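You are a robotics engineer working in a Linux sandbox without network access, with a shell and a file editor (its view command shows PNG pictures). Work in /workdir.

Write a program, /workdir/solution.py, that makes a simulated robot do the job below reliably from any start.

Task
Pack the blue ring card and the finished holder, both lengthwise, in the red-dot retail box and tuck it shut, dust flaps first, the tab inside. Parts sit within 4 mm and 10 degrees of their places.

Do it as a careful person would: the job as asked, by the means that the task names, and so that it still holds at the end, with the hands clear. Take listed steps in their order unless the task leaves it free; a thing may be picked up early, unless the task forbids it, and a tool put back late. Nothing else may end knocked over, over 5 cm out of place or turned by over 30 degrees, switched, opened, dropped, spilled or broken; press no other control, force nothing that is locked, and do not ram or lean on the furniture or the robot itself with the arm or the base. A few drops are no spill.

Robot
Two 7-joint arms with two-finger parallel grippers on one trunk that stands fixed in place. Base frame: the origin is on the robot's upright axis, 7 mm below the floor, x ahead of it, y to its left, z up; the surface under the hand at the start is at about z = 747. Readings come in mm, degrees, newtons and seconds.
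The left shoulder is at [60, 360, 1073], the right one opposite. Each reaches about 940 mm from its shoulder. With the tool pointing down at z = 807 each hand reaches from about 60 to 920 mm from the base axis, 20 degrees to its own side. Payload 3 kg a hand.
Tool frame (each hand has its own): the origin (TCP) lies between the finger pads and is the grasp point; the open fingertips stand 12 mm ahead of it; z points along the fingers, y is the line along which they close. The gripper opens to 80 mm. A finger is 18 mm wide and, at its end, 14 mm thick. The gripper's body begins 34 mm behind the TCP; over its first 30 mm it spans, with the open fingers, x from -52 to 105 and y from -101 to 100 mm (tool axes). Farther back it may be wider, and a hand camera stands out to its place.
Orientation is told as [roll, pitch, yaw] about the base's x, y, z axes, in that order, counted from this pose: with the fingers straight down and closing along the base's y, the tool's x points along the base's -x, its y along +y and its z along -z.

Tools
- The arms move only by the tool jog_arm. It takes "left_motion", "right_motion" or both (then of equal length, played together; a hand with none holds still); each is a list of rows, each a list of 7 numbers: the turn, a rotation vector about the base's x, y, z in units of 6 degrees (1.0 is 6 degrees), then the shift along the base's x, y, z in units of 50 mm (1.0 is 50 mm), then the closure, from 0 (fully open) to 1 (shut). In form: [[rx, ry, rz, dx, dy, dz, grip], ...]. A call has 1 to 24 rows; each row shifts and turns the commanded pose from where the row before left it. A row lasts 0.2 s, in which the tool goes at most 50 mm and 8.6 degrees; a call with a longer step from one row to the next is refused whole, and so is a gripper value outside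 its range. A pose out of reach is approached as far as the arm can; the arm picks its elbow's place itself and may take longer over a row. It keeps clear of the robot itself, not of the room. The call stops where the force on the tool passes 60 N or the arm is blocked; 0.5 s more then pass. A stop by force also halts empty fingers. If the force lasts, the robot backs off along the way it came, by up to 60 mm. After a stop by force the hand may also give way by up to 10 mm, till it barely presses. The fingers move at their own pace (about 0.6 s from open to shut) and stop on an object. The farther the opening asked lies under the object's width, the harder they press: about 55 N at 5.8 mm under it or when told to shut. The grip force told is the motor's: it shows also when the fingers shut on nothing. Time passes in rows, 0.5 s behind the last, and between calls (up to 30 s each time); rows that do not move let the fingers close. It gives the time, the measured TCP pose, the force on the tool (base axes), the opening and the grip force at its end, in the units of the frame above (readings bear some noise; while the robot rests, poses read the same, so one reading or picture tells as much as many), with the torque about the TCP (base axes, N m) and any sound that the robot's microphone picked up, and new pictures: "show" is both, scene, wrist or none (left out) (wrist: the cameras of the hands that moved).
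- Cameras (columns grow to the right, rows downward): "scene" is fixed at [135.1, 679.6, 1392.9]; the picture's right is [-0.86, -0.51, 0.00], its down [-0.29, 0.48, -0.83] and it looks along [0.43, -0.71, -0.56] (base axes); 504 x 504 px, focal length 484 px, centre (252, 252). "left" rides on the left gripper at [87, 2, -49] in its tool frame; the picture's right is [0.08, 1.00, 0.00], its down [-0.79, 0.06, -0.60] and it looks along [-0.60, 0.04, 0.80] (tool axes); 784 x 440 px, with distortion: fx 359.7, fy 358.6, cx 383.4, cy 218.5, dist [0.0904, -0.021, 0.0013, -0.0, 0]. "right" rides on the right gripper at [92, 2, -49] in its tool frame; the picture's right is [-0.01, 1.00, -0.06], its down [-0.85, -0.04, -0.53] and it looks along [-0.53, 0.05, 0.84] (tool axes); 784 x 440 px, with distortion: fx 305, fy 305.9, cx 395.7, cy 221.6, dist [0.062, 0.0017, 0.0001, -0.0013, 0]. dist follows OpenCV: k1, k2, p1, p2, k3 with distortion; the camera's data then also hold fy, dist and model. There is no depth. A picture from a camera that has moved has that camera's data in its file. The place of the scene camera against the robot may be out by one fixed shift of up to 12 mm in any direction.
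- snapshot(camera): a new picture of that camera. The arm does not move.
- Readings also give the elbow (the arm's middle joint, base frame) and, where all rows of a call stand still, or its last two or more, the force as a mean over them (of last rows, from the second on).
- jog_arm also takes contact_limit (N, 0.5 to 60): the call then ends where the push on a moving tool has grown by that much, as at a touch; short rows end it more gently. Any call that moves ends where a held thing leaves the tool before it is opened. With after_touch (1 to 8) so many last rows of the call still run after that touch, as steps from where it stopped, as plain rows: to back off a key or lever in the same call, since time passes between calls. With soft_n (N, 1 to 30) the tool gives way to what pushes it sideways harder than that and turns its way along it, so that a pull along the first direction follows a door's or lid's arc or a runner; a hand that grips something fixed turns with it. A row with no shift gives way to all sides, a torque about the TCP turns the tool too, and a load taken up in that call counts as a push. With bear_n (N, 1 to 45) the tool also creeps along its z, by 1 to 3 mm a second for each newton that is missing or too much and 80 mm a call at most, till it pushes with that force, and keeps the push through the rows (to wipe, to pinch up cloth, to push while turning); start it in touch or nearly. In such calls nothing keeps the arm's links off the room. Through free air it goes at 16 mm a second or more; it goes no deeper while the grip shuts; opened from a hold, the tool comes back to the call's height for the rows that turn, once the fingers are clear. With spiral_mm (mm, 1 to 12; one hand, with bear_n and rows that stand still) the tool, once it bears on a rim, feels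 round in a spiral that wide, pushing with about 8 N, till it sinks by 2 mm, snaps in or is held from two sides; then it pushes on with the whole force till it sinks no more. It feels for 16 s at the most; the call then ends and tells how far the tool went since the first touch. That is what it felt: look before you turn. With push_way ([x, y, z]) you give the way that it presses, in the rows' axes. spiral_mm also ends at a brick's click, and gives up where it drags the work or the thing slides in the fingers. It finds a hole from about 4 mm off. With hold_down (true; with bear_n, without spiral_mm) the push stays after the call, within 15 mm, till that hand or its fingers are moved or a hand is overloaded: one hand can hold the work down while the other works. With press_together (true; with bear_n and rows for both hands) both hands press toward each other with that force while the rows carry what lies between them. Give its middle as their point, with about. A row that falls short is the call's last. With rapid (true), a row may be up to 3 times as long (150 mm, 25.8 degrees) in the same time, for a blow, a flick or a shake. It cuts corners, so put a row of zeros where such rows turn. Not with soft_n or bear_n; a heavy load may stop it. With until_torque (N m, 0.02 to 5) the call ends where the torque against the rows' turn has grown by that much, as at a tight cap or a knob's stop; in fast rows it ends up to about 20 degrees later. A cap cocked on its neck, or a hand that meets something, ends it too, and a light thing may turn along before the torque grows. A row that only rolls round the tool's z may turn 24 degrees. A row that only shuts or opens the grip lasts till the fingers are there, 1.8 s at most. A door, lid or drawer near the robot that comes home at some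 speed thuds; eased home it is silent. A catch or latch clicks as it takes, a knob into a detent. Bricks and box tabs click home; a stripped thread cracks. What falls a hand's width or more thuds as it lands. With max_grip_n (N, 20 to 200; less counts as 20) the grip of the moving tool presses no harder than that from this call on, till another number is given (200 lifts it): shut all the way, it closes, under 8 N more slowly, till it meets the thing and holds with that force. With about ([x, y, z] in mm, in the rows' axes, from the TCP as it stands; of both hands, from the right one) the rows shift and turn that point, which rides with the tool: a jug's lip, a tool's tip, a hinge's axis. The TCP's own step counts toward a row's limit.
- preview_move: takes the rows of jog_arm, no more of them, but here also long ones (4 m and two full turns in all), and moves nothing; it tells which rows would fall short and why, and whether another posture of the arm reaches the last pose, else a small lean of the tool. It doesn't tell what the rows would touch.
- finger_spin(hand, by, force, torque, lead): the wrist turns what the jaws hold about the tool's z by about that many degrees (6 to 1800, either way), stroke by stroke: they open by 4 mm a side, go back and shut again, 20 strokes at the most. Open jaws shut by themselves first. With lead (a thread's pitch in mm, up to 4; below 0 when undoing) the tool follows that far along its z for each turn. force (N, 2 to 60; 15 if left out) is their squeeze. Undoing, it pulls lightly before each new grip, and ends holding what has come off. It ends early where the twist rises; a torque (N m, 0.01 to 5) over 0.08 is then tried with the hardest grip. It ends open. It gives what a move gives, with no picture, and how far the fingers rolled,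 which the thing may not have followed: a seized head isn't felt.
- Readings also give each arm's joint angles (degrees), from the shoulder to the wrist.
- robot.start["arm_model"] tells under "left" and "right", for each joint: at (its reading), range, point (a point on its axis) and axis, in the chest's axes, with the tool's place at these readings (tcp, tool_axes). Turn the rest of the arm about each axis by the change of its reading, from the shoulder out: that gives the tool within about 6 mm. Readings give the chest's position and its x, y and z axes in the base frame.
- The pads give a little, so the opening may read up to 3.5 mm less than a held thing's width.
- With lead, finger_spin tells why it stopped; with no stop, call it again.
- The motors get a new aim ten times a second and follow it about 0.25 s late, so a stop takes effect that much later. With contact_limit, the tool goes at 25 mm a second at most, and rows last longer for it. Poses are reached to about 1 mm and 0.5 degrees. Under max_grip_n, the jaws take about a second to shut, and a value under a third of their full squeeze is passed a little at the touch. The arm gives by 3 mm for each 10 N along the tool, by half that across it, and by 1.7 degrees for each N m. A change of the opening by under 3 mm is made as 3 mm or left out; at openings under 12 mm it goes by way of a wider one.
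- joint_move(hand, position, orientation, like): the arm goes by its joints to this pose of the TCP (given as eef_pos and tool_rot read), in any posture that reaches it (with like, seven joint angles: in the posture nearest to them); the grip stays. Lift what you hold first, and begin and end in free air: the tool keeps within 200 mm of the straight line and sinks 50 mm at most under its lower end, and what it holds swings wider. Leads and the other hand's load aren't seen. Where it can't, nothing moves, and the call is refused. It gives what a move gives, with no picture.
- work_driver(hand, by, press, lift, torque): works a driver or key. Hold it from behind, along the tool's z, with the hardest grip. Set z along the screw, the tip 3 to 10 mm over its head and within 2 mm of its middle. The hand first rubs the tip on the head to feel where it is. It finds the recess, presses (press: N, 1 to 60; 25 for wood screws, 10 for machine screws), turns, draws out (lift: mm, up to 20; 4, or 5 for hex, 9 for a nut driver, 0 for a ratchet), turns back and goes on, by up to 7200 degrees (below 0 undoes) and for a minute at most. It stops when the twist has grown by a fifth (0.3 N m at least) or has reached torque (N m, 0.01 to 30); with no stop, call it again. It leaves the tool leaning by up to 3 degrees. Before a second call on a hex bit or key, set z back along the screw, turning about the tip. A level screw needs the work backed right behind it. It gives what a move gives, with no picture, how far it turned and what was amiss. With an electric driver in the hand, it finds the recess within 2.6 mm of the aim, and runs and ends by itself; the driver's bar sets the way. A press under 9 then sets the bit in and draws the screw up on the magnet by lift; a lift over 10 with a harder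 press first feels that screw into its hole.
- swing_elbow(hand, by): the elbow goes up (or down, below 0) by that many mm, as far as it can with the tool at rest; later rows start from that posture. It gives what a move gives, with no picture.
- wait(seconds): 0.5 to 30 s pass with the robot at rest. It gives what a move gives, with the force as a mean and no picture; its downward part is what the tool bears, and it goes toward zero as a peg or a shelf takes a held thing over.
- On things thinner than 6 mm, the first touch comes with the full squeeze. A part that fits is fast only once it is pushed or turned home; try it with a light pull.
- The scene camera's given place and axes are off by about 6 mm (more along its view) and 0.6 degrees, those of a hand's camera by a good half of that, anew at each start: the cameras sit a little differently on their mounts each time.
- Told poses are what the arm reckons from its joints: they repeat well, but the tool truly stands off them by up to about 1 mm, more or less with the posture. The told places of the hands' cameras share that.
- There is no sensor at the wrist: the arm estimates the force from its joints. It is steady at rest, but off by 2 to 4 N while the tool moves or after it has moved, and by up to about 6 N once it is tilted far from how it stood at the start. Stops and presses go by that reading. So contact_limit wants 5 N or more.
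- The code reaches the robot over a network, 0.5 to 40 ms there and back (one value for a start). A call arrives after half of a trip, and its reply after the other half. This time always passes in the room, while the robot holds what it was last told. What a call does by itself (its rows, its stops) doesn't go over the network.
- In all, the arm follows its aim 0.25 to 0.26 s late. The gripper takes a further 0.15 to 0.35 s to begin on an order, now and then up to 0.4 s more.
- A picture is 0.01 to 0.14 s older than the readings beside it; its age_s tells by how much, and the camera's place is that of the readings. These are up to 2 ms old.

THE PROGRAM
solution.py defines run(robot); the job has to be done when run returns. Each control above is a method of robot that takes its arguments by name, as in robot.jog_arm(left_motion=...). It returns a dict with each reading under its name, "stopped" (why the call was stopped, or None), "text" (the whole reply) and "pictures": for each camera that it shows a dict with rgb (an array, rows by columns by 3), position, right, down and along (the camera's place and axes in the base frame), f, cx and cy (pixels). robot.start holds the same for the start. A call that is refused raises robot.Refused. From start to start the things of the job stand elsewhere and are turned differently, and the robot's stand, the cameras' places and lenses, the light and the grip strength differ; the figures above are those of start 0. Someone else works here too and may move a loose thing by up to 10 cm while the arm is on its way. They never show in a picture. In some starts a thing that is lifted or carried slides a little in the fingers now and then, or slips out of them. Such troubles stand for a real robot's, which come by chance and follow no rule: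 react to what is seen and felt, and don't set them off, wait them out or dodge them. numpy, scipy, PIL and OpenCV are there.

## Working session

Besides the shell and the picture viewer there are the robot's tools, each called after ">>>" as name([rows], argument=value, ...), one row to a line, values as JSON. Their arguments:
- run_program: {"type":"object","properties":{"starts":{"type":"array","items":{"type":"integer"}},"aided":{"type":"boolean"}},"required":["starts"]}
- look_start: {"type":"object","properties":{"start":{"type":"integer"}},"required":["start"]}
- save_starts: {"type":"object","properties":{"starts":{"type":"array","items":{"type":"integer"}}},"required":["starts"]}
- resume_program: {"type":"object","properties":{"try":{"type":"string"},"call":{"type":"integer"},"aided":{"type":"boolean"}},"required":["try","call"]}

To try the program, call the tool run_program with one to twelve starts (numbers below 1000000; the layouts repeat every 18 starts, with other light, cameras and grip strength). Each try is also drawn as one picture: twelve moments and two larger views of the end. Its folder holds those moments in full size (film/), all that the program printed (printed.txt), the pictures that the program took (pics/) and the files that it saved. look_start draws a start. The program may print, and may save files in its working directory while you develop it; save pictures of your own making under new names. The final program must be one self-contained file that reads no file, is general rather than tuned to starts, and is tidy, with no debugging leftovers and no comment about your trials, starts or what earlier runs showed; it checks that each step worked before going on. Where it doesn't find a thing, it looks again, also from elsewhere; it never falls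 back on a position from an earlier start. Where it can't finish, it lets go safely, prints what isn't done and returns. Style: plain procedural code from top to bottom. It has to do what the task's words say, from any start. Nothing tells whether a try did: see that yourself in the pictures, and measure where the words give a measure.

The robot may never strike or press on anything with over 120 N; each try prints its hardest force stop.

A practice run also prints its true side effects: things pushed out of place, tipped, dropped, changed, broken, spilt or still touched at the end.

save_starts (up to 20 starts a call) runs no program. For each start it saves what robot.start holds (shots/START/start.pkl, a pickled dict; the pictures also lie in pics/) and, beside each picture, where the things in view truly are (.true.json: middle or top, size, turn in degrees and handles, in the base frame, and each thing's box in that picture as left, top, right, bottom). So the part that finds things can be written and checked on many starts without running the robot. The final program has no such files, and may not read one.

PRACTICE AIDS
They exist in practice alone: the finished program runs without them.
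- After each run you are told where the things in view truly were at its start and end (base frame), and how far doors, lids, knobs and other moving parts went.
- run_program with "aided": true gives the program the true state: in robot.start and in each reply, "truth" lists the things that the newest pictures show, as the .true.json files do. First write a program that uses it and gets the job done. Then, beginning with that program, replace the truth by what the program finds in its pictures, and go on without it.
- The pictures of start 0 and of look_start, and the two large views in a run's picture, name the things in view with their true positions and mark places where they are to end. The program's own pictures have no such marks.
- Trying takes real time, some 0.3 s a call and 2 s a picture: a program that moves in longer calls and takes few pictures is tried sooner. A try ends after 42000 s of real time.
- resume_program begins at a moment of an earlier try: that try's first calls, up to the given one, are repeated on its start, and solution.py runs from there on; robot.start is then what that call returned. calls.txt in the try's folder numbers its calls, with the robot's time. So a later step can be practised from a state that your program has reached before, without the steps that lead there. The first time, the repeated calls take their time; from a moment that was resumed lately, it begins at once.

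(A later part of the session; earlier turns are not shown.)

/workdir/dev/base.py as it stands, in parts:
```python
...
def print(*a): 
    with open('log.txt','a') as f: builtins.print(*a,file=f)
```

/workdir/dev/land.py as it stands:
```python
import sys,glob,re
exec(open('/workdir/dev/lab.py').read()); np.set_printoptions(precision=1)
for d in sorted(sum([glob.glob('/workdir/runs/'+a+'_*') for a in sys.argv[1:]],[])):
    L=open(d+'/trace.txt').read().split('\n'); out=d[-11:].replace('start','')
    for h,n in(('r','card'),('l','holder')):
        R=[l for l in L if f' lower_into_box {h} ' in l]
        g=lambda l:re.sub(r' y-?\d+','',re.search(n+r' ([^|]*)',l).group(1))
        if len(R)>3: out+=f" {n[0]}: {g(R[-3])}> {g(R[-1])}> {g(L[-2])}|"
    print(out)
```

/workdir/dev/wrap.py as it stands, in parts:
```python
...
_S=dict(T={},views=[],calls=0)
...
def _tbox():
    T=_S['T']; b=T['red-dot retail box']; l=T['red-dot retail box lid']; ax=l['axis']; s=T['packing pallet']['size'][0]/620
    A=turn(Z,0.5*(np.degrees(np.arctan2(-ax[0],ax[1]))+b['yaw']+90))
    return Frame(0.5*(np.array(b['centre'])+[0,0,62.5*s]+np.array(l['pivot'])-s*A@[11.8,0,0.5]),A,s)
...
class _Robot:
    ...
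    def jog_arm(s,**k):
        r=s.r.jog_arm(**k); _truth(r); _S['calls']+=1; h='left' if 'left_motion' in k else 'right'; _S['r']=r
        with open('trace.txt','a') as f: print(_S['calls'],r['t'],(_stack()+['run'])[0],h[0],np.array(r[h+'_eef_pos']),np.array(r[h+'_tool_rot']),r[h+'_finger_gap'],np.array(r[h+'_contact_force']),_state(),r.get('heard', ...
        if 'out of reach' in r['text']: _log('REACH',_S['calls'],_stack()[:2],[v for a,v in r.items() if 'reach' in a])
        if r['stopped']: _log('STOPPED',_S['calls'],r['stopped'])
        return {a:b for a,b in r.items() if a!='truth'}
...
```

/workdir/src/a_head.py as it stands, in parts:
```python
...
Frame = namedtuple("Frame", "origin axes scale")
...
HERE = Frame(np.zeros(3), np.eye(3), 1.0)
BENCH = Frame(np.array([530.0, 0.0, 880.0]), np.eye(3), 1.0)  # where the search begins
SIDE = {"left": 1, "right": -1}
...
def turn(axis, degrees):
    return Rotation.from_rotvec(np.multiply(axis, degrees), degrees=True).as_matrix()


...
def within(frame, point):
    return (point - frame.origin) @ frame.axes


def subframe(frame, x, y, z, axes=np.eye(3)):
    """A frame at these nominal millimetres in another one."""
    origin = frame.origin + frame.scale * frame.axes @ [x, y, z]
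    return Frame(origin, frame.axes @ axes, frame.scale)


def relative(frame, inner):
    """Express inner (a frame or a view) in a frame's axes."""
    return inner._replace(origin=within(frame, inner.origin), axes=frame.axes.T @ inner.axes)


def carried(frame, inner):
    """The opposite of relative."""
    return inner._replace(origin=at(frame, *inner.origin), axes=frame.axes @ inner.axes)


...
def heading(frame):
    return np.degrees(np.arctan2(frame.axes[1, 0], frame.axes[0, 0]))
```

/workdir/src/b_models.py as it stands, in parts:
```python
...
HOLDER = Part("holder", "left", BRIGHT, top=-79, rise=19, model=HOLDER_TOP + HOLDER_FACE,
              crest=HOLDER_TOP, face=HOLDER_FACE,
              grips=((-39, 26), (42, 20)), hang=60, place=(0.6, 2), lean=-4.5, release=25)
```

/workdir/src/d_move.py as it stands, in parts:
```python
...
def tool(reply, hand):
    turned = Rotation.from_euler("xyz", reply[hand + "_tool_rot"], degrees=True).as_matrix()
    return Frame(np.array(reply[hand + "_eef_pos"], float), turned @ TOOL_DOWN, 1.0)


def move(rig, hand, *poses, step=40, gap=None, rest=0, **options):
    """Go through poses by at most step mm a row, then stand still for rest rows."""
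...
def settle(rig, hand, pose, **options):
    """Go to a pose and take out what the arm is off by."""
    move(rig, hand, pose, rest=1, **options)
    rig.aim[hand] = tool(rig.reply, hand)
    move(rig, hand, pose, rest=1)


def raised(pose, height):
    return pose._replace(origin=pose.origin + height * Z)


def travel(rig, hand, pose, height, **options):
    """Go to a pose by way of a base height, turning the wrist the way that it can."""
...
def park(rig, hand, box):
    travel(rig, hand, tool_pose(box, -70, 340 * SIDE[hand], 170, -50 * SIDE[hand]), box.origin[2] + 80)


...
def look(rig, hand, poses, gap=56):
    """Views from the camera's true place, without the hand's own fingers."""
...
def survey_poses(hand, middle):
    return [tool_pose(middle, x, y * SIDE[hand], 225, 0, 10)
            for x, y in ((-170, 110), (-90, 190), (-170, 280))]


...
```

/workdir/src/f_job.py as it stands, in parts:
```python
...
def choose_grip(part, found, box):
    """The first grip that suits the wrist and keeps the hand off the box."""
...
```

>>> run_program(starts=[0,1,2,3,4,5,6,7,8,9,10,11], aided=true)

```text
start 0: the program ran to its end; ended at 396 s after 293 calls; force stops 0; side effects: none; picture: runs/026_start0/film.png
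truly, at the start (base frame, mm): ring card middle [456.0, -157.0, 808.0], turned 90.0 degrees; finished holder middle [442.0, 237.0, 784.0], turned -142.0 degrees; red-dot retail box right dust flap middle [554.0, -35.0, 890.0], turned to 92.0 degrees (shut 0.0, open 90.0); red-dot retail box left dust flap middle [553.0, 126.0, 890.0], turned to 92.0 degrees (shut 0.0, open 90.0); red-dot retail box tuck tab middle [567.0, 45.0, 910.0], turned to 20.0 degrees (shut 90.0, open 22.0); red-dot retail box lid middle [567.0, 45.0, 893.0], turned to 100.0 degrees (shut 0.0, open 110.0); red-dot retail box middle [553.0, 45.0, 820.0], turned -90.0 degrees; packing pallet middle [514.0, 45.0, 772.0], turned -90.0 degrees; blue-sealed box middle [771.0, 473.0, 814.0], turned -139.0 degrees; red-sealed box middle [731.0, 515.0, 814.0], turned -139.0 degrees; orange-sealed box middle [807.0, 428.0, 814.0], turned -139.0 degrees; green-sealed box middle [694.0, 560.0, 814.0], turned -139.0 degrees
truly, at the end (base frame, mm): red-dot retail box right dust flap middle [553.0, -27.0, 881.0], turned to 0.9 degrees (shut 0.0, open 90.0); red-dot retail box lid middle [553.0, 45.0, 882.0], turned to -0.0 degrees (shut 0.0, open 110.0); red-dot retail box middle [552.0, 45.0, 820.0], turned -90.0 degrees; packing pallet middle [514.0, 45.0, 772.0], turned -90.0 degrees; retail box leaflet middle [845.0, 101.0, 879.0], turned -103.0 degrees
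truly, parts that move: red-dot retail box right dust flap turns from 0 (shut) to 90 (open) degrees: 92 at the start, -0 to 92 on the way, 0.9 at the end; red-dot retail box left dust flap turns from 0 (shut) to 90 (open) degrees: 92 at the start, -0 to 92 on the way, 0.9 at the end; red-dot retail box tuck tab turns from 90 (shut) to 22 (open) degrees: 20 at the start, -0 to 123.3 on the way, 87.9 at the end; red-dot retail box lid turns from 0 (shut) to 110 (open) degrees: 100 at the start, -0 to 175 on the way, -0 at the end
The card and the holder are packed, and the box is tucked shut.

start 1: the program ran to its end; ended at 394 s after 293 calls; force stops 0; side effects: none; picture: runs/026_start1/film.png
truly, at the start (base frame, mm): ring card middle [414.0, -111.0, 794.0], turned 85.0 degrees; finished holder middle [443.0, 254.0, 771.0], turned 19.0 degrees; red-dot retail box left dust flap middle [532.0, 146.0, 872.0], turned to 92.0 degrees (shut 0.0, open 90.0); red-dot retail box right dust flap middle [518.0, -5.0, 872.0], turned to 92.0 degrees (shut 0.0, open 90.0); red-dot retail box tuck tab middle [538.0, 69.0, 891.0], turned to 20.0 degrees (shut 90.0, open 22.0); red-dot retail box lid middle [537.0, 69.0, 875.0], turned to 100.0 degrees (shut 0.0, open 110.0); green-sealed box middle [614.0, 495.0, 804.0], turned -85.0 degrees; red-sealed box middle [672.0, 498.0, 804.0], turned -85.0 degrees; red-dot retail box middle [524.0, 70.0, 806.0], turned -95.0 degrees; blue-sealed box middle [729.0, 506.0, 804.0], turned -85.0 degrees; packing pallet middle [487.0, 74.0, 761.0], turned -95.0 degrees; ribbed foam stand middle [701.0, 503.0, 753.0], turned -85.0 degrees
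truly, at the end (base frame, mm): red-dot retail box right dust flap middle [518.0, 3.0, 863.0], turned to 0.9 degrees (shut 0.0, open 90.0); red-dot retail box lid middle [524.0, 70.0, 865.0], turned to -0.0 degrees (shut 0.0, open 110.0); red-dot retail box middle [524.0, 70.0, 806.0], turned -95.0 degrees; packing pallet middle [487.0, 74.0, 761.0], turned -95.0 degrees; retail box leaflet middle [806.0, 43.0, 869.0], turned -99.0 degrees
truly, parts that move: red-dot retail box left dust flap turns from 0 (shut) to 90 (open) degrees: 92 at the start, -0 to 92 on the way, 0.9 at the end; red-dot retail box right dust flap turns from 0 (shut) to 90 (open) degrees: 92 at the start, -0 to 92 on the way, 0.9 at the end; red-dot retail box tuck tab turns from 90 (shut) to 22 (open) degrees: 20 at the start, -0 to 125 on the way, 87.8 at the end; red-dot retail box lid turns from 0 (shut) to 110 (open) degrees: 100 at the start, -0 to 175 on the way, -0 at the end
The card and the holder are packed, and the box is tucked shut.

start 2: the program ran to its end; ended at 393 s after 293 calls; force stops 0; side effects: none; picture: runs/026_start2/film.png
truly, at the start (base frame, mm): ring card middle [427.0, -253.0, 811.0], turned 88.0 degrees; finished holder middle [419.0, 149.0, 786.0], turned 7.0 degrees; red-dot retail box right dust flap middle [531.0, -134.0, 894.0], turned to 92.0 degrees (shut 0.0, open 90.0); red-dot retail box tuck tab middle [548.0, -52.0, 915.0], turned to 20.0 degrees (shut 90.0, open 22.0); red-dot retail box lid middle [547.0, -52.0, 897.0], turned to 100.0 degrees (shut 0.0, open 110.0); red-dot retail box left dust flap middle [537.0, 30.0, 894.0], turned to 92.0 degrees (shut 0.0, open 90.0); red-dot retail box middle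 [534.0, -52.0, 823.0], turned -92.0 degrees; packing pallet middle [494.0, -51.0, 775.0], turned -92.0 degrees; red-sealed box middle [718.0, 424.0, 816.0], turned -108.0 degrees; green-sealed box middle [663.0, 443.0, 816.0], turned -108.0 degrees; blue-sealed box middle [774.0, 408.0, 816.0], turned -108.0 degrees; orange-sealed box middle [828.0, 389.0, 816.0], turned -108.0 degrees; retail box leaflet middle [829.0, -66.0, 881.0], turned -101.0 degrees; ribbed foam stand middle [746.0, 417.0, 766.0], turned -108.0 degrees
truly, at the end (base frame, mm): red-dot retail box right dust flap middle [531.0, -125.0, 885.0], turned to 0.9 degrees (shut 0.0, open 90.0); red-dot retail box lid middle [534.0, -52.0, 886.0], turned to -0.0 degrees (shut 0.0, open 110.0); red-dot retail box tuck tab middle [522.0, -52.0, 880.0], turned to 87.9 degrees (shut 90.0, open 22.0); red-dot retail box middle [533.0, -52.0, 823.0], turned -92.0 degrees; packing pallet middle [494.0, -51.0, 775.0], turned -92.0 degrees; retail box leaflet middle [829.0, -66.0, 881.0], turned -101.0 degrees
truly, parts that move: red-dot retail box right dust flap turns from 0 (shut) to 90 (open) degrees: 92 at the start, -0 to 92 on the way, 0.9 at the end; red-dot retail box tuck tab turns from 90 (shut) to 22 (open) degrees: 20 at the start, -0 to 122.3 on the way, 87.9 at the end; red-dot retail box lid turns from 0 (shut) to 110 (open) degrees: 100 at the start, -0 to 175 on the way, -0 at the end; red-dot retail box left dust flap turns from 0 (shut) to 90 (open) degrees: 92 at the start, -0 to 92 on the way, 0.9 at the end; export carton right bottom flap turns from 90 (shut) to 0 (open) degrees: -0 at the start, -0 to -0 on the way, -0 at the end
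The card and the holder are packed, and the box is tucked shut.

start 3: the program ran to its end; ended at 392 s after 294 calls; force stops 0; side effects: none; picture: runs/026_start3/film.png
truly, at the start (base frame, mm): ring card middle [398.0, -226.0, 799.0], turned 93.0 degrees; finished holder middle [365.0, 147.0, 776.0], turned 170.0 degrees; red-dot retail box left dust flap middle [481.0, 50.0, 878.0], turned to 92.0 degrees (shut 0.0, open 90.0); red-dot retail box tuck tab middle [498.0, -27.0, 898.0], turned to 20.0 degrees (shut 90.0, open 22.0); red-dot retail box lid middle [497.0, -27.0, 881.0], turned to 100.0 degrees (shut 0.0, open 110.0); red-dot retail box right dust flap middle [488.0, -106.0, 878.0], turned to 92.0 degrees (shut 0.0, open 90.0); retail box leaflet middle [736.0, -140.0, 873.0], turned -85.0 degrees; red-dot retail box middle [484.0, -28.0, 811.0], turned -87.0 degrees; green-sealed box middle [624.0, 380.0, 808.0], turned -47.0 degrees; packing pallet middle [447.0, -30.0, 765.0], turned -87.0 degrees; red-sealed box middle [668.0, 418.0, 808.0], turned -47.0 degrees
truly, at the end (base frame, mm): red-dot retail box right dust flap middle [487.0, -97.0, 870.0], turned to 0.8 degrees (shut 0.0, open 90.0); red-dot retail box lid middle [485.0, -28.0, 871.0], turned to -0.0 degrees (shut 0.0, open 110.0); red-dot retail box middle [484.0, -28.0, 811.0], turned -87.0 degrees; retail box leaflet middle [736.0, -140.0, 873.0], turned -85.0 degrees; packing pallet middle [447.0, -30.0, 765.0], turned -87.0 degrees
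truly, parts that move: red-dot retail box left dust flap turns from 0 (shut) to 90 (open) degrees: 92 at the start, -0 to 92 on the way, 0.8 at the end; red-dot retail box tuck tab turns from 90 (shut) to 22 (open) degrees: 20 at the start, -0 to 121.3 on the way, 87.8 at the end; red-dot retail box lid turns from 0 (shut) to 110 (open) degrees: 100 at the start, -0 to 175 on the way, -0 at the end; red-dot retail box right dust flap turns from 0 (shut) to 90 (open) degrees: 92 at the start, -0 to 92 on the way, 0.8 at the end; export carton right bottom flap turns from 90 (shut) to 0 (open) degrees: -0 at the start, -0 to -0 on the way, -0 at the end
The card and the holder are packed, and the box is tucked shut.

start 4: the program ran to its end; ended at 392 s after 294 calls; force stops 0; side effects: none; picture: runs/026_start4/film.png
truly, at the start (base frame, mm): ring card middle [454.0, -299.0, 809.0], turned 85.0 degrees; finished holder middle [478.0, 83.0, 784.0], turned 171.0 degrees; red-dot retail box left dust flap middle [580.0, -26.0, 891.0], turned to 92.0 degrees (shut 0.0, open 90.0); red-dot retail box right dust flap middle [564.0, -187.0, 891.0], turned to 92.0 degrees (shut 0.0, open 90.0); red-dot retail box tuck tab middle [586.0, -108.0, 912.0], turned to 20.0 degrees (shut 90.0, open 22.0); red-dot retail box lid middle [585.0, -108.0, 894.0], turned to 100.0 degrees (shut 0.0, open 110.0); red-dot retail box middle [572.0, -107.0, 821.0], turned -95.0 degrees; green-sealed box middle [683.0, 375.0, 814.0], turned -121.0 degrees; red-sealed box middle [732.0, 344.0, 814.0], turned -121.0 degrees; packing pallet middle [532.0, -103.0, 773.0], turned -95.0 degrees; blue-sealed box middle [783.0, 315.0, 814.0], turned -121.0 degrees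; orange-sealed box middle [831.0, 284.0, 814.0], turned -121.0 degrees; ribbed foam stand middle [758.0, 330.0, 764.0], turned -121.0 degrees
truly, at the end (base frame, mm): red-dot retail box right dust flap middle [565.0, -179.0, 882.0], turned to 0.9 degrees (shut 0.0, open 90.0); red-dot retail box lid middle [572.0, -108.0, 884.0], turned to -0.0 degrees (shut 0.0, open 110.0); red-dot retail box tuck tab middle [561.0, -107.0, 877.0], turned to 87.8 degrees (shut 90.0, open 22.0); red-dot retail box middle [571.0, -108.0, 821.0], turned -95.0 degrees; packing pallet middle [532.0, -103.0, 773.0], turned -95.0 degrees; retail box leaflet middle [857.0, -105.0, 880.0], turned -107.0 degrees
truly, parts that move: red-dot retail box left dust flap turns from 0 (shut) to 90 (open) degrees: 92 at the start, 0.5 to 92 on the way, 0.9 at the end; red-dot retail box right dust flap turns from 0 (shut) to 90 (open) degrees: 92 at the start, -0 to 92 on the way, 0.9 at the end; red-dot retail box tuck tab turns from 90 (shut) to 22 (open) degrees: 20 at the start, -0 to 124.4 on the way, 87.8 at the end; red-dot retail box lid turns from 0 (shut) to 110 (open) degrees: 100 at the start, -0 to 175 on the way, -0 at the end
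The card and the holder are packed, and the box is tucked shut.

start 5: the program ran to its end; ended at 419 s after 311 calls; force stops 0; side effects: none; picture: runs/026_start5/film.png
truly, at the start (base frame, mm): ring card middle [400.0, -262.0, 805.0], turned 90.0 degrees; finished holder middle [404.0, 107.0, 782.0], turned 6.0 degrees; red-dot retail box tuck tab middle [507.0, -68.0, 903.0], turned to 20.0 degrees (shut 90.0, open 22.0); red-dot retail box lid middle [506.0, -68.0, 887.0], turned to 100.0 degrees (shut 0.0, open 110.0); blue-sealed box middle [689.0, 352.0, 814.0], turned -95.0 degrees; red-sealed box middle [631.0, 355.0, 814.0], turned -95.0 degrees; orange-sealed box middle [747.0, 345.0, 814.0], turned -95.0 degrees; green-sealed box middle [573.0, 362.0, 814.0], turned -95.0 degrees; retail box leaflet middle [754.0, -126.0, 879.0], turned -82.0 degrees; red-dot retail box middle [493.0, -68.0, 817.0], turned -90.0 degrees; ribbed foam stand middle [660.0, 354.0, 764.0], turned -95.0 degrees
truly, at the end (base frame, mm): red-dot retail box lid middle [493.0, -68.0, 877.0], turned to -0.0 degrees (shut 0.0, open 110.0); red-dot retail box middle [493.0, -68.0, 817.0], turned -89.0 degrees; packing pallet middle [455.0, -68.0, 771.0], turned -90.0 degrees; retail box leaflet middle [754.0, -126.0, 879.0], turned -82.0 degrees
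truly, parts that move: red-dot retail box tuck tab turns from 90 (shut) to 22 (open) degrees: 20 at the start, -0 to 117.4 on the way, 87.8 at the end; red-dot retail box lid turns from 0 (shut) to 110 (open) degrees: 100 at the start, -0 to 175 on the way, -0 at the end; red-dot retail box left dust flap turns from 0 (shut) to 90 (open) degrees: 92 at the start, -0 to 92 on the way, 0.9 at the end; red-dot retail box right dust flap turns from 0 (shut) to 90 (open) degrees: 92 at the start, -0 to 92 on the way, 0.9 at the end; export carton right bottom flap turns from 90 (shut) to 0 (open) degrees: -0 at the start, -0 to -0 on the way, -0 at the end; export carton back bottom flap turns from 90 (shut) to 0 (open) degrees: 0 at the start, 0 to 0 on the way, 0 at the end
The card and the holder are packed, and the box is tucked shut.

start 6: the program ran to its end; ended at 388 s after 293 calls; force stops 0; side effects: none; picture: runs/026_start6/film.png
truly, at the start (base frame, mm): ring card middle [489.0, -219.0, 799.0], turned 94.0 degrees; finished holder middle [481.0, 159.0, 775.0], turned -25.0 degrees; red-dot retail box left dust flap middle [568.0, 58.0, 878.0], turned to 92.0 degrees (shut 0.0, open 90.0); red-dot retail box right dust flap middle [577.0, -97.0, 878.0], turned to 92.0 degrees (shut 0.0, open 90.0); red-dot retail box tuck tab middle [586.0, -19.0, 897.0], turned to 20.0 degrees (shut 90.0, open 22.0); red-dot retail box lid middle [585.0, -19.0, 881.0], turned to 100.0 degrees (shut 0.0, open 110.0); red-sealed box middle [680.0, 407.0, 807.0], turned -97.0 degrees; green-sealed box middle [622.0, 416.0, 807.0], turned -97.0 degrees; red-dot retail box middle [572.0, -20.0, 811.0], turned -86.0 degrees; blue-sealed box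 middle [738.0, 402.0, 807.0], turned -97.0 degrees; retail box leaflet middle [864.0, 37.0, 873.0], turned -92.0 degrees; orange-sealed box middle [795.0, 393.0, 807.0], turned -97.0 degrees; ribbed foam stand middle [709.0, 406.0, 757.0], turned -97.0 degrees; packing pallet middle [534.0, -22.0, 765.0], turned -86.0 degrees
truly, at the end (base frame, mm): red-dot retail box right dust flap middle [576.0, -89.0, 869.0], turned to 0.8 degrees (shut 0.0, open 90.0); red-dot retail box lid middle [572.0, -20.0, 871.0], turned to -0.0 degrees (shut 0.0, open 110.0); red-dot retail box tuck tab middle [562.0, -21.0, 864.0], turned to 87.8 degrees (shut 90.0, open 22.0); red-dot retail box middle [571.0, -20.0, 811.0], turned -86.0 degrees; packing pallet middle [534.0, -22.0, 765.0], turned -86.0 degrees; retail box leaflet middle [864.0, 37.0, 873.0], turned -92.0 degrees
truly, parts that move: red-dot retail box left dust flap turns from 0 (shut) to 90 (open) degrees: 92 at the start, -0 to 92 on the way, 0.8 at the end; red-dot retail box right dust flap turns from 0 (shut) to 90 (open) degrees: 92 at the start, -0 to 92 on the way, 0.8 at the end; red-dot retail box tuck tab turns from 90 (shut) to 22 (open) degrees: 20 at the start, -0 to 125 on the way, 87.8 at the end; red-dot retail box lid turns from 0 (shut) to 110 (open) degrees: 100 at the start, -0 to 175 on the way, -0 at the end
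The card and the holder are packed, and the box is tucked shut.

start 7: the program ran to its end; ended at 389 s after 293 calls; force stops 0; side effects: none; picture: runs/026_start7/film.png
truly, at the start (base frame, mm): ring card middle [440.0, -191.0, 792.0], turned 89.0 degrees; finished holder middle [450.0, 192.0, 771.0], turned -91.0 degrees; red-dot retail box right dust flap middle [538.0, -77.0, 871.0], turned to 92.0 degrees (shut 0.0, open 90.0); red-dot retail box left dust flap middle [542.0, 78.0, 871.0], turned to 92.0 degrees (shut 0.0, open 90.0); red-dot retail box tuck tab middle [553.0, 0.0, 891.0], turned to 20.0 degrees (shut 90.0, open 22.0); red-dot retail box lid middle [553.0, 0.0, 874.0], turned to 100.0 degrees (shut 0.0, open 110.0); red-dot retail box middle [540.0, 0.0, 804.0], turned -91.0 degrees; packing pallet middle [502.0, 1.0, 758.0], turned -91.0 degrees; green-sealed box middle [653.0, 463.0, 801.0], turned -79.0 degrees
truly, at the end (base frame, mm): red-dot retail box lid middle [540.0, 0.0, 864.0], turned to -0.0 degrees (shut 0.0, open 110.0); red-dot retail box middle [539.0, 0.0, 804.0], turned -91.0 degrees; packing pallet middle [502.0, 1.0, 758.0], turned -91.0 degrees; retail box leaflet middle [826.0, 68.0, 866.0], turned -84.0 degrees
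truly, parts that move: red-dot retail box right dust flap turns from 0 (shut) to 90 (open) degrees: 92 at the start, -0 to 92 on the way, 0.9 at the end; red-dot retail box left dust flap turns from 0 (shut) to 90 (open) degrees: 92 at the start, -0 to 92 on the way, 0.9 at the end; red-dot retail box tuck tab turns from 90 (shut) to 22 (open) degrees: 20 at the start, -0 to 124.5 on the way, 87.8 at the end; red-dot retail box lid turns from 0 (shut) to 110 (open) degrees: 100 at the start, -0 to 175 on the way, -0 at the end
The card and the holder are packed, and the box is tucked shut.

start 8: the program ran to its end; ended at 436 s after 327 calls; force stops 0; side effects: none; picture: runs/026_start8/film.png
truly, at the start (base frame, mm): ring card middle [485.0, -307.0, 793.0], turned 84.0 degrees; finished holder middle [525.0, 84.0, 768.0], turned -1.0 degrees; red-dot retail box left dust flap middle [613.0, -33.0, 876.0], turned to 92.0 degrees (shut 0.0, open 90.0); red-dot retail box right dust flap middle [597.0, -195.0, 876.0], turned to 92.0 degrees (shut 0.0, open 90.0); red-dot retail box tuck tab middle [619.0, -115.0, 897.0], turned to 20.0 degrees (shut 90.0, open 22.0); red-dot retail box lid middle [618.0, -115.0, 879.0], turned to 100.0 degrees (shut 0.0, open 110.0); green-sealed box middle [699.0, 314.0, 798.0], turned -101.0 degrees; red-sealed box middle [756.0, 302.0, 798.0], turned -101.0 degrees; red-dot retail box middle [604.0, -114.0, 805.0], turned -96.0 degrees; blue-sealed box middle [813.0, 293.0, 798.0], turned -101.0 degrees; orange-sealed box middle [870.0, 280.0, 798.0], turned -101.0 degrees; ribbed foam stand middle [785.0, 298.0, 748.0], turned -101.0 degrees
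truly, at the end (base frame, mm): red-dot retail box lid middle [604.0, -115.0, 868.0], turned to -0.0 degrees (shut 0.0, open 110.0); red-dot retail box tuck tab middle [593.0, -114.0, 862.0], turned to 87.9 degrees (shut 90.0, open 22.0); red-dot retail box middle [603.0, -115.0, 805.0], turned -95.0 degrees; retail box leaflet middle [844.0, -183.0, 864.0], turned -97.0 degrees; packing pallet middle [565.0, -110.0, 757.0], turned -96.0 degrees
truly, parts that move: red-dot retail box left dust flap turns from 0 (shut) to 90 (open) degrees: 92 at the start, -0 to 92 on the way, 0.8 at the end; red-dot retail box right dust flap turns from 0 (shut) to 90 (open) degrees: 92 at the start, -0 to 92 on the way, 0.8 at the end; red-dot retail box tuck tab turns from 90 (shut) to 22 (open) degrees: 20 at the start, -0 to 125 on the way, 87.9 at the end; red-dot retail box lid turns from 0 (shut) to 110 (open) degrees: 100 at the start, -0 to 175 on the way, -0 at the end
The card and the holder are packed, and the box is tucked shut.

start 9: the program ran to its end; ended at 388 s after 293 calls; force stops 0; side effects: none; picture: runs/026_start9/film.png
truly, at the start (base frame, mm): ring card middle [415.0, -178.0, 794.0], turned 88.0 degrees; finished holder middle [438.0, 194.0, 773.0], turned -90.0 degrees; red-dot retail box tuck tab middle [547.0, 6.0, 892.0], turned to 20.0 degrees (shut 90.0, open 22.0); red-dot retail box lid middle [546.0, 6.0, 875.0], turned to 100.0 degrees (shut 0.0, open 110.0); green-sealed box middle [634.0, 381.0, 803.0], turned -37.0 degrees; red-sealed box middle [671.0, 426.0, 803.0], turned -37.0 degrees; red-dot retail box left dust flap middle [533.0, 83.0, 873.0], turned to 92.0 degrees (shut 0.0, open 90.0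); blue-sealed box middle [704.0, 473.0, 803.0], turned -37.0 degrees; red-dot retail box middle [533.0, 6.0, 806.0], turned -90.0 degrees; retail box leaflet middle [832.0, -35.0, 868.0], turned -83.0 degrees; ribbed foam stand middle [687.0, 450.0, 753.0], turned -37.0 degrees; orange-sealed box middle [741.0, 518.0, 803.0], turned -37.0 degrees; packing pallet middle [496.0, 6.0, 760.0], turned -90.0 degrees
truly, at the end (base frame, mm): red-dot retail box lid middle [533.0, 5.0, 865.0], turned to -0.0 degrees (shut 0.0, open 110.0); red-dot retail box middle [533.0, 5.0, 806.0], turned -90.0 degrees; packing pallet middle [496.0, 6.0, 760.0], turned -90.0 degrees; retail box leaflet middle [832.0, -35.0, 868.0], turned -83.0 degrees; green-sealed box middle [634.0, 381.0, 803.0], turned -37.0 degrees
truly, parts that move: red-dot retail box tuck tab turns from 90 (shut) to 22 (open) degrees: 20 at the start, -0 to 125 on the way, 87.8 at the end; red-dot retail box lid turns from 0 (shut) to 110 (open) degrees: 100 at the start, -0 to 175 on the way, -0 at the end; red-dot retail box left dust flap turns from 0 (shut) to 90 (open) degrees: 92 at the start, -0 to 92 on the way, 0.9 at the end; red-dot retail box right dust flap turns from 0 (shut) to 90 (open) degrees: 92 at the start, 0.1 to 92 on the way, 0.9 at the end
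The card and the holder are packed, and the box is tucked shut.

start 10: the program ran to its end; ended at 384 s after 293 calls; force stops 0; side effects: none; picture: runs/026_start10/film.png
truly, at the start (base frame, mm): ring card middle [444.0, -207.0, 807.0], turned 93.0 degrees; finished holder middle [432.0, 168.0, 784.0], turned -15.0 degrees; red-dot retail box right dust flap middle [536.0, -83.0, 889.0], turned to 92.0 degrees (shut 0.0, open 90.0); red-dot retail box tuck tab middle [546.0, -2.0, 909.0], turned to 20.0 degrees (shut 90.0, open 22.0); red-dot retail box lid middle [545.0, -3.0, 892.0], turned to 100.0 degrees (shut 0.0, open 110.0); red-dot retail box left dust flap middle [529.0, 77.0, 889.0], turned to 92.0 degrees (shut 0.0, open 90.0); red-dot retail box middle [532.0, -3.0, 820.0], turned -87.0 degrees; green-sealed box middle [619.0, 508.0, 814.0], turned -99.0 degrees; red-sealed box middle [676.0, 496.0, 814.0], turned -99.0 degrees; packing pallet middle [493.0, -5.0, 772.0], turned -87.0 degrees; blue-sealed box middle [733.0, 489.0, 814.0], turned -99.0 degrees; orange-sealed box middle [790.0, 478.0, 814.0], turned -99.0 degrees; ribbed foam stand middle [705.0, 494.0, 764.0], turned -99.0 degrees; retail box leaflet middle [800.0, 32.0, 880.0], turned -77.0 degrees
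truly, at the end (base frame, mm): red-dot retail box right dust flap middle [535.0, -74.0, 880.0], turned to 0.9 degrees (shut 0.0, open 90.0); red-dot retail box lid middle [532.0, -3.0, 881.0], turned to -0.0 degrees (shut 0.0, open 110.0); red-dot retail box middle [531.0, -3.0, 820.0], turned -87.0 degrees; packing pallet middle [493.0, -5.0, 772.0], turned -87.0 degrees; retail box leaflet middle [800.0, 32.0, 880.0], turned -77.0 degrees
truly, parts that move: red-dot retail box right dust flap turns from 0 (shut) to 90 (open) degrees: 92 at the start, -0 to 92 on the way, 0.9 at the end; red-dot retail box tuck tab turns from 90 (shut) to 22 (open) degrees: 20 at the start, -0 to 125 on the way, 87.9 at the end; red-dot retail box lid turns from 0 (shut) to 110 (open) degrees: 100 at the start, -0 to 175 on the way, -0 at the end; red-dot retail box left dust flap turns from 0 (shut) to 90 (open) degrees: 92 at the start, -0 to 92 on the way, 0.9 at the end
The card and the holder are packed, and the box is tucked shut.

start 11: the program ran to its end; ended at 391 s after 294 calls; force stops 0; side effects: none; picture: runs/026_start11/film.png
truly, at the start (base frame, mm): ring card middle [492.0, -160.0, 807.0], turned 91.0 degrees; finished holder middle [475.0, 210.0, 785.0], turned 36.0 degrees; red-dot retail box right dust flap middle [585.0, -44.0, 885.0], turned to 92.0 degrees (shut 0.0, open 90.0); red-dot retail box left dust flap middle [583.0, 108.0, 885.0], turned to 92.0 degrees (shut 0.0, open 90.0); red-dot retail box tuck tab middle [597.0, 32.0, 904.0], turned to 20.0 degrees (shut 90.0, open 22.0); red-dot retail box lid middle [596.0, 32.0, 888.0], turned to 100.0 degrees (shut 0.0, open 110.0); green-sealed box middle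 [650.0, 449.0, 816.0], turned -98.0 degrees; red-dot retail box middle [583.0, 32.0, 819.0], turned -89.0 degrees; red-sealed box middle [706.0, 440.0, 816.0], turned -98.0 degrees; blue-sealed box middle [764.0, 434.0, 816.0], turned -98.0 degrees; packing pallet middle [546.0, 32.0, 774.0], turned -89.0 degrees; orange-sealed box middle [821.0, 424.0, 816.0], turned -98.0 degrees; ribbed foam stand middle [735.0, 438.0, 766.0], turned -98.0 degrees
truly, at the end (base frame, mm): red-dot retail box right dust flap middle [584.0, -36.0, 877.0], turned to 0.8 degrees (shut 0.0, open 90.0); red-dot retail box lid middle [583.0, 32.0, 878.0], turned to -0.0 degrees (shut 0.0, open 110.0); red-dot retail box middle [583.0, 32.0, 819.0], turned -89.0 degrees; packing pallet middle [546.0, 32.0, 774.0], turned -89.0 degrees; retail box leaflet middle [875.0, 31.0, 882.0], turned -80.0 degrees
truly, parts that move: red-dot retail box right dust flap turns from 0 (shut) to 90 (open) degrees: 92 at the start, -0 to 92 on the way, 0.8 at the end; red-dot retail box left dust flap turns from 0 (shut) to 90 (open) degrees: 92 at the start, -0 to 92 on the way, 0.8 at the end; red-dot retail box tuck tab turns from 90 (shut) to 22 (open) degrees: 20 at the start, -0 to 125 on the way, 87.7 at the end; red-dot retail box lid turns from 0 (shut) to 110 (open) degrees: 100 at the start, -0 to 175 on the way, -0 at the end
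The card and the holder are packed, and the box is tucked shut.
```

```bash
cd /workdir; cat src/[a-z]_*.py > dev/good_026.py; python dev/land.py 026; grep -E "STOPPED|REACH|^[0-9]+ stand_card" runs/026_*/log.txt | cut -c5-200; for d in runs/026_*; do echo $(grep -E "^[0-9]+ lid_angle" $d/log.txt | awk '{print $3}') "|" $(grep -E " LID " $d/log.txt | awk '{print $4}'); done
```

```text
/026_0 c: 7.0,0.0,47 t0 h1 > 8.0,0.0,-9 t0 h1 > 8.0,-0.0,-9 t0 h1 | h: 0.0,1.0,57 t90 h12 > 0.0,0.0,-33 t91 h8 > 0.0,0.0,-33 t91 h8 |
/026_1 c: 7.2,-2.4,46 t0 h-0 > 6.2,-2.5,-9 t0 h-0 > 7.1,-1.4,-9 t0 h-0 | h: -0.1,1.0,55 t90 h11 > 0.1,-1.0,-32 t91 h8 > 0.1,-1.0,-32 t91 h8 |
026_10 c: 7.0,-0.4,47 t0 h-0 > 7.0,-0.4,-10 t0 h-0 > 7.0,-0.4,-10 t0 h-0 | h: 1.0,0.9,56 t90 h11 > 1.0,-0.1,-33 t91 h8 > 1.0,-0.1,-33 t91 h8 |
026_11 c: 6.0,-1.0,46 t0 h-0 > 6.0,-1.0,-9 t0 h-0 > 7.0,-1.1,-9 t0 h-0 | h: 1.0,1.0,56 t90 h13 > 0.0,0.0,-32 t91 h7 > 0.0,0.0,-32 t91 h7 |
/026_2 c: 7.0,-0.8,47 t0 h0 > 8.0,-0.7,-9 t0 h0 > 8.0,-0.7,-9 t0 h0 | h: -0.0,1.0,58 t90 h12 > -0.8,-7.0,-34 t91 h8 > -0.8,-7.0,-34 t91 h8 |
/026_3 c: 7.9,-1.4,46 t0 h0 > 7.0,-0.3,-9 t0 h-1 > 7.0,-0.4,-9 t0 h-1 | h: 1.0,1.0,55 t90 h13 > 0.0,1.0,-32 t91 h7 > 0.1,1.0,-32 t91 h7 |
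/026_4 c: 6.0,0.5,46 t0 h0 > 5.8,2.5,-9 t0 h0 > 6.8,2.6,-9 t0 h0 | h: -1.2,1.9,58 t89 h13 > -1.0,-0.1,-34 t91 h8 > 0.0,0.0,-34 t91 h8 |
/026_5 c: 6.0,-1.0,46 t0 h2 > 6.0,-2.0,-9 t0 h-0 > 5.0,-2.1,-9 t0 h-0 | h: 0.0,1.0,68 t90 h8 > 0.0,0.0,-32 t91 h7 > -1.0,0.0,-32 t91 h7 |
/026_6 c: 7.0,-0.5,45 t0 h0 > 7.1,0.5,-9 t0 h0 > 8.0,0.5,-9 t0 h0 | h: 1.1,0.9,56 t90 h12 > -0.1,-1.0,-33 t91 h8 > 1.0,-0.1,-33 t91 h8 |
/026_7 c: 6.0,0.2,45 t0 h0 > 6.0,0.2,-9 t0 h-1 > 7.0,0.1,-9 t0 h-1 | h: -1.0,1.0,56 t90 h12 > -1.0,1.0,-32 t91 h7 > -1.0,1.0,-32 t90 h7 |
/026_8 c: 8.2,-1.2,46 t0 h0 > 8.2,-1.2,-9 t0 h0 > 9.1,-1.2,-9 t0 h0 | h: 0.8,2.1,58 t90 h12 > 0.9,1.1,-33 t91 h7 > 1.7,3.2,-33 t90 h7 |
/026_9 c: 7.0,0.0,45 t0 h1 > 6.0,0.0,-9 t1 h-0 > 7.0,1.0,-9 t0 h-0 | h: -1.0,2.0,57 t90 h11 > -1.0,2.0,-32 t91 h7 > -2.0,3.0,-32 t91 h7 |
/026_start8/log.txt:REACH 224 ['fold_flap'] ['row 3 (row 3: the arm is stretched; short by 4.0 mm and 0.0 degrees)']
22.8 -0.3 | 0.96 0.86
16.7 -0.9 | 0.99 0.97
22.1 0.8 | 1.00 0.97
23.6 -0.2 | 0.97 0.85
23.0 -1.4 | 1.00 0.99
20.9 -1.1 | 0.98 0.94
20.0 0.6 | 1.00 0.92
17.3 -0.4 | 1.00 0.98
20.6 -0.5 | 0.99 0.97
29.6 -0.7 | 0.98 0.93
- 19.1 -1.2 | 0.35 1.00 0.97
26.1 -0.6 | 0.99 0.96
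```

```bash
cd /workdir
grep " lower_into_box l " runs/026_start2/trace.txt | tail -6 | cut -c1-210; sed -n 196,203p runs/026_start2/calls.txt | cut -c1-150
cat > solution.py <<'E'
import numpy as np
def run(robot):
    r=robot.start; print(r['left_finger_gap'],r['left_grip_force'])
    r=robot.jog_arm(left_motion=[[0]*6+[1-12.5/80]]*7)
    t=r['truth']; t=t.get('things',t) if isinstance(t,dict) else t
    print([(x['name'],x['centre'],x['tilt']) for x in t if x['name'] in('finished holder','red-dot retail box')])
E
```

```text
192 237.5 lower_into_box l [530.5 -86.2 979.7] [  0.1  -1.4 -91.3] 5.1 [-0.4  0.2  0.2] box t0 | card 8.0,-0.7,-9 t0 y-180 h0 | holder -2.1,2.9,127 t90 y1 h12 | L92 R92 lid 140 tab 11  
196 244.4 lower_into_box l [529.8 -87.  925.9] [  0.3  -2.  -91.4] 5.1 [-0.5 -0.1  0.9] box t0 | card 8.0,-0.7,-9 t0 y-180 h0 | holder -2.1,1.9,73 t90 y1 h12 | L92 R92 lid 140 tab 11  
197 245.5 lower_into_box l [532.5 -86.5 910.7] [  0.3  -2.  -91.4] 5.1 [-0.4  0.   0.6] box t0 | card 8.0,-0.7,-9 t0 y-180 h0 | holder 0.9,2.0,58 t90 y1 h13 | L92 R92 lid 140 tab 11  
198 246.4 lower_into_box l [532.2 -88.  910.5] [ -0.3  -1.7 -91.4] 5.1 [-0.5  0.8  0.6] box t0 | card 8.0,-0.7,-9 t0 y-180 h0 | holder -0.0,1.0,58 t90 y1 h12 | L92 R92 lid 140 tab 11  
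199 248.7 lower_into_box l [532.3 -88.  910.6] [ -0.3  -1.7 -91.4] 12.1 [-0.5  0.7  1.1] box t0 | card 8.0,-0.7,-9 t0 y-180 h0 | holder -0.8,-7.0,-34 t91 y3 h8 | L92 R92 lid 139 tab 11  
200 250.1 lower_into_box l [533.1 -87.6 955.9] [ -0.3  -1.7 -91.4] 12.1 [-0.9  0.4  0.3] box t0 | card 8.0,-0.7,-9 t0 y-180 h0 | holder -0.8,-7.0,-34 t91 y3 h8 | L92 R92 lid 139 tab 11  
196 244.4 s jog_arm
197 245.5 s jog_arm
198 246.4 s jog_arm
199 248.7 s jog_arm
200 250.1 s jog_arm
201 252.6 s jog_arm
202 254.3 s jog_arm
203 256.6 s jog_arm
```

>>> resume_program(try="026_start2", call=198, aided=true)

```text
start 2: the program ran to its end; ended at 249 s after 1 calls; force stops 0; side effects: none; picture: runs/027_start2/film.png
truly, at the start (base frame, mm): ring card middle [427.0, -253.0, 811.0], turned 88.0 degrees; finished holder middle [419.0, 149.0, 786.0], turned 7.0 degrees; red-dot retail box right dust flap middle [531.0, -134.0, 894.0], turned to 92.0 degrees (shut 0.0, open 90.0); red-dot retail box tuck tab middle [548.0, -52.0, 915.0], turned to 20.0 degrees (shut 90.0, open 22.0); red-dot retail box lid middle [547.0, -52.0, 897.0], turned to 100.0 degrees (shut 0.0, open 110.0); red-dot retail box left dust flap middle [537.0, 30.0, 894.0], turned to 92.0 degrees (shut 0.0, open 90.0); red-dot retail box middle [534.0, -52.0, 823.0], turned -92.0 degrees; packing pallet middle [494.0, -51.0, 775.0], turned -92.0 degrees; red-sealed box middle [718.0, 424.0, 816.0], turned -108.0 degrees; green-sealed box middle [663.0, 443.0, 816.0], turned -108.0 degrees; blue-sealed box middle [774.0, 408.0, 816.0], turned -108.0 degrees; orange-sealed box middle [828.0, 389.0, 816.0], turned -108.0 degrees; retail box leaflet middle [829.0, -66.0, 881.0],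 turned -101.0 degrees; ribbed foam stand middle [746.0, 417.0, 766.0], turned -108.0 degrees
truly, at the end (base frame, mm): red-dot retail box lid middle [553.0, -52.0, 893.0], turned to 139.4 degrees (shut 0.0, open 110.0); red-dot retail box right dust flap middle [531.0, -133.0, 894.0], turned to 91.6 degrees (shut 0.0, open 90.0); red-dot retail box tuck tab middle [566.0, -53.0, 906.0], turned to 11.4 degrees (shut 90.0, open 22.0); red-dot retail box middle [533.0, -52.0, 823.0], turned -92.0 degrees; red-dot retail box left dust flap middle [536.0, 30.0, 894.0], turned to 91.5 degrees (shut 0.0, open 90.0); packing pallet middle [494.0, -51.0, 775.0], turned -92.0 degrees; retail box leaflet middle [829.0, -66.0, 881.0], turned -101.0 degrees
truly, parts that move: red-dot retail box right dust flap turns from 0 (shut) to 90 (open) degrees: 92 at the start, 91.6 to 92 on the way, 91.6 at the end; red-dot retail box tuck tab turns from 90 (shut) to 22 (open) degrees: 20 at the start, -0 to 20 on the way, 11.4 at the end; red-dot retail box lid turns from 0 (shut) to 110 (open) degrees: 100 at the start, 100 to 175 on the way, 139.4 at the end; red-dot retail box left dust flap turns from 0 (shut) to 90 (open) degrees: 92 at the start, 91.5 to 92 on the way, 91.5 at the end; export carton right bottom flap turns from 90 (shut) to 0 (open) degrees: -0 at the start, -0 to -0 on the way, -0 at the end
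5.1 50.1
[('finished holder', [532.0, -59.0, 789.0], 91), ('red-dot retail box', [533.0, -52.0, 823.0], 0)]
```

```bash
cd /workdir && cat src/[a-z]_*.py dev/wrap.py > solution.py && cat >> solution.py <<'E'
def _th():
    T=_S['T']; t=T['finished holder']; s=T['packing pallet']['size'][0]/620; th=np.degrees((t['foot_top_z'][1]-t['foot_top_z'][0]-56*s)/(146*s))
    return Frame(np.array(t['centre']),turn(Z,t['yaw']+90)@turn(X,-th),s),t['tilt']
def run(robot):
    robot=_Robot(robot)
    rig = SimpleNamespace(robot=robot, reply=robot.start, mount={'left':HERE,'right':HERE})
    rig.aim = {hand: tool(rig.reply, hand) for hand in SIDE}
    rig.gap = {hand: 80 for hand in SIDE}
    park(rig,'right',BENCH); look(rig,'left',survey_poses('left',BENCH)[:1]); box=_tbox()
    V=[(-39,26,12.5),(-39,26,30),(-5,9,12.5),(-28,21,12.5)]*5
    for y,z,gap in V:
        h,tilt=_th()
        if abs(tilt-90)>8: break
        h=h._replace(axes=turn(Z,heading(h))@turn(X,-3.3))
        grip=choose_grip(HOLDER._replace(grips=((y,z),)),h,box)
        travel(rig,'left',raised(grip,35),rig.aim['left'].origin[2],gap=30); settle(rig,'left',grip,step=10)
        move(rig,'left',gap=0,rest=1,max_grip_n=45); held=relative(grip,h)
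        move(rig,'left',raised(grip,40))
        p=carried(subframe(box,-130,60,-5,turn(X,-4.5)),relative(held,HERE))
        travel(rig,'left',p,p.origin[2]); settle(rig,'left',p)
        a,_=_th(); move(rig,'left',gap=gap,rest=7); b,tilt=_th()
        print((y,gap),np.round(within(box,b.origin)-within(box,a.origin))[:2],round(heading(b)-heading(a)),end=' | ')
E
```

```text
(no output)
```

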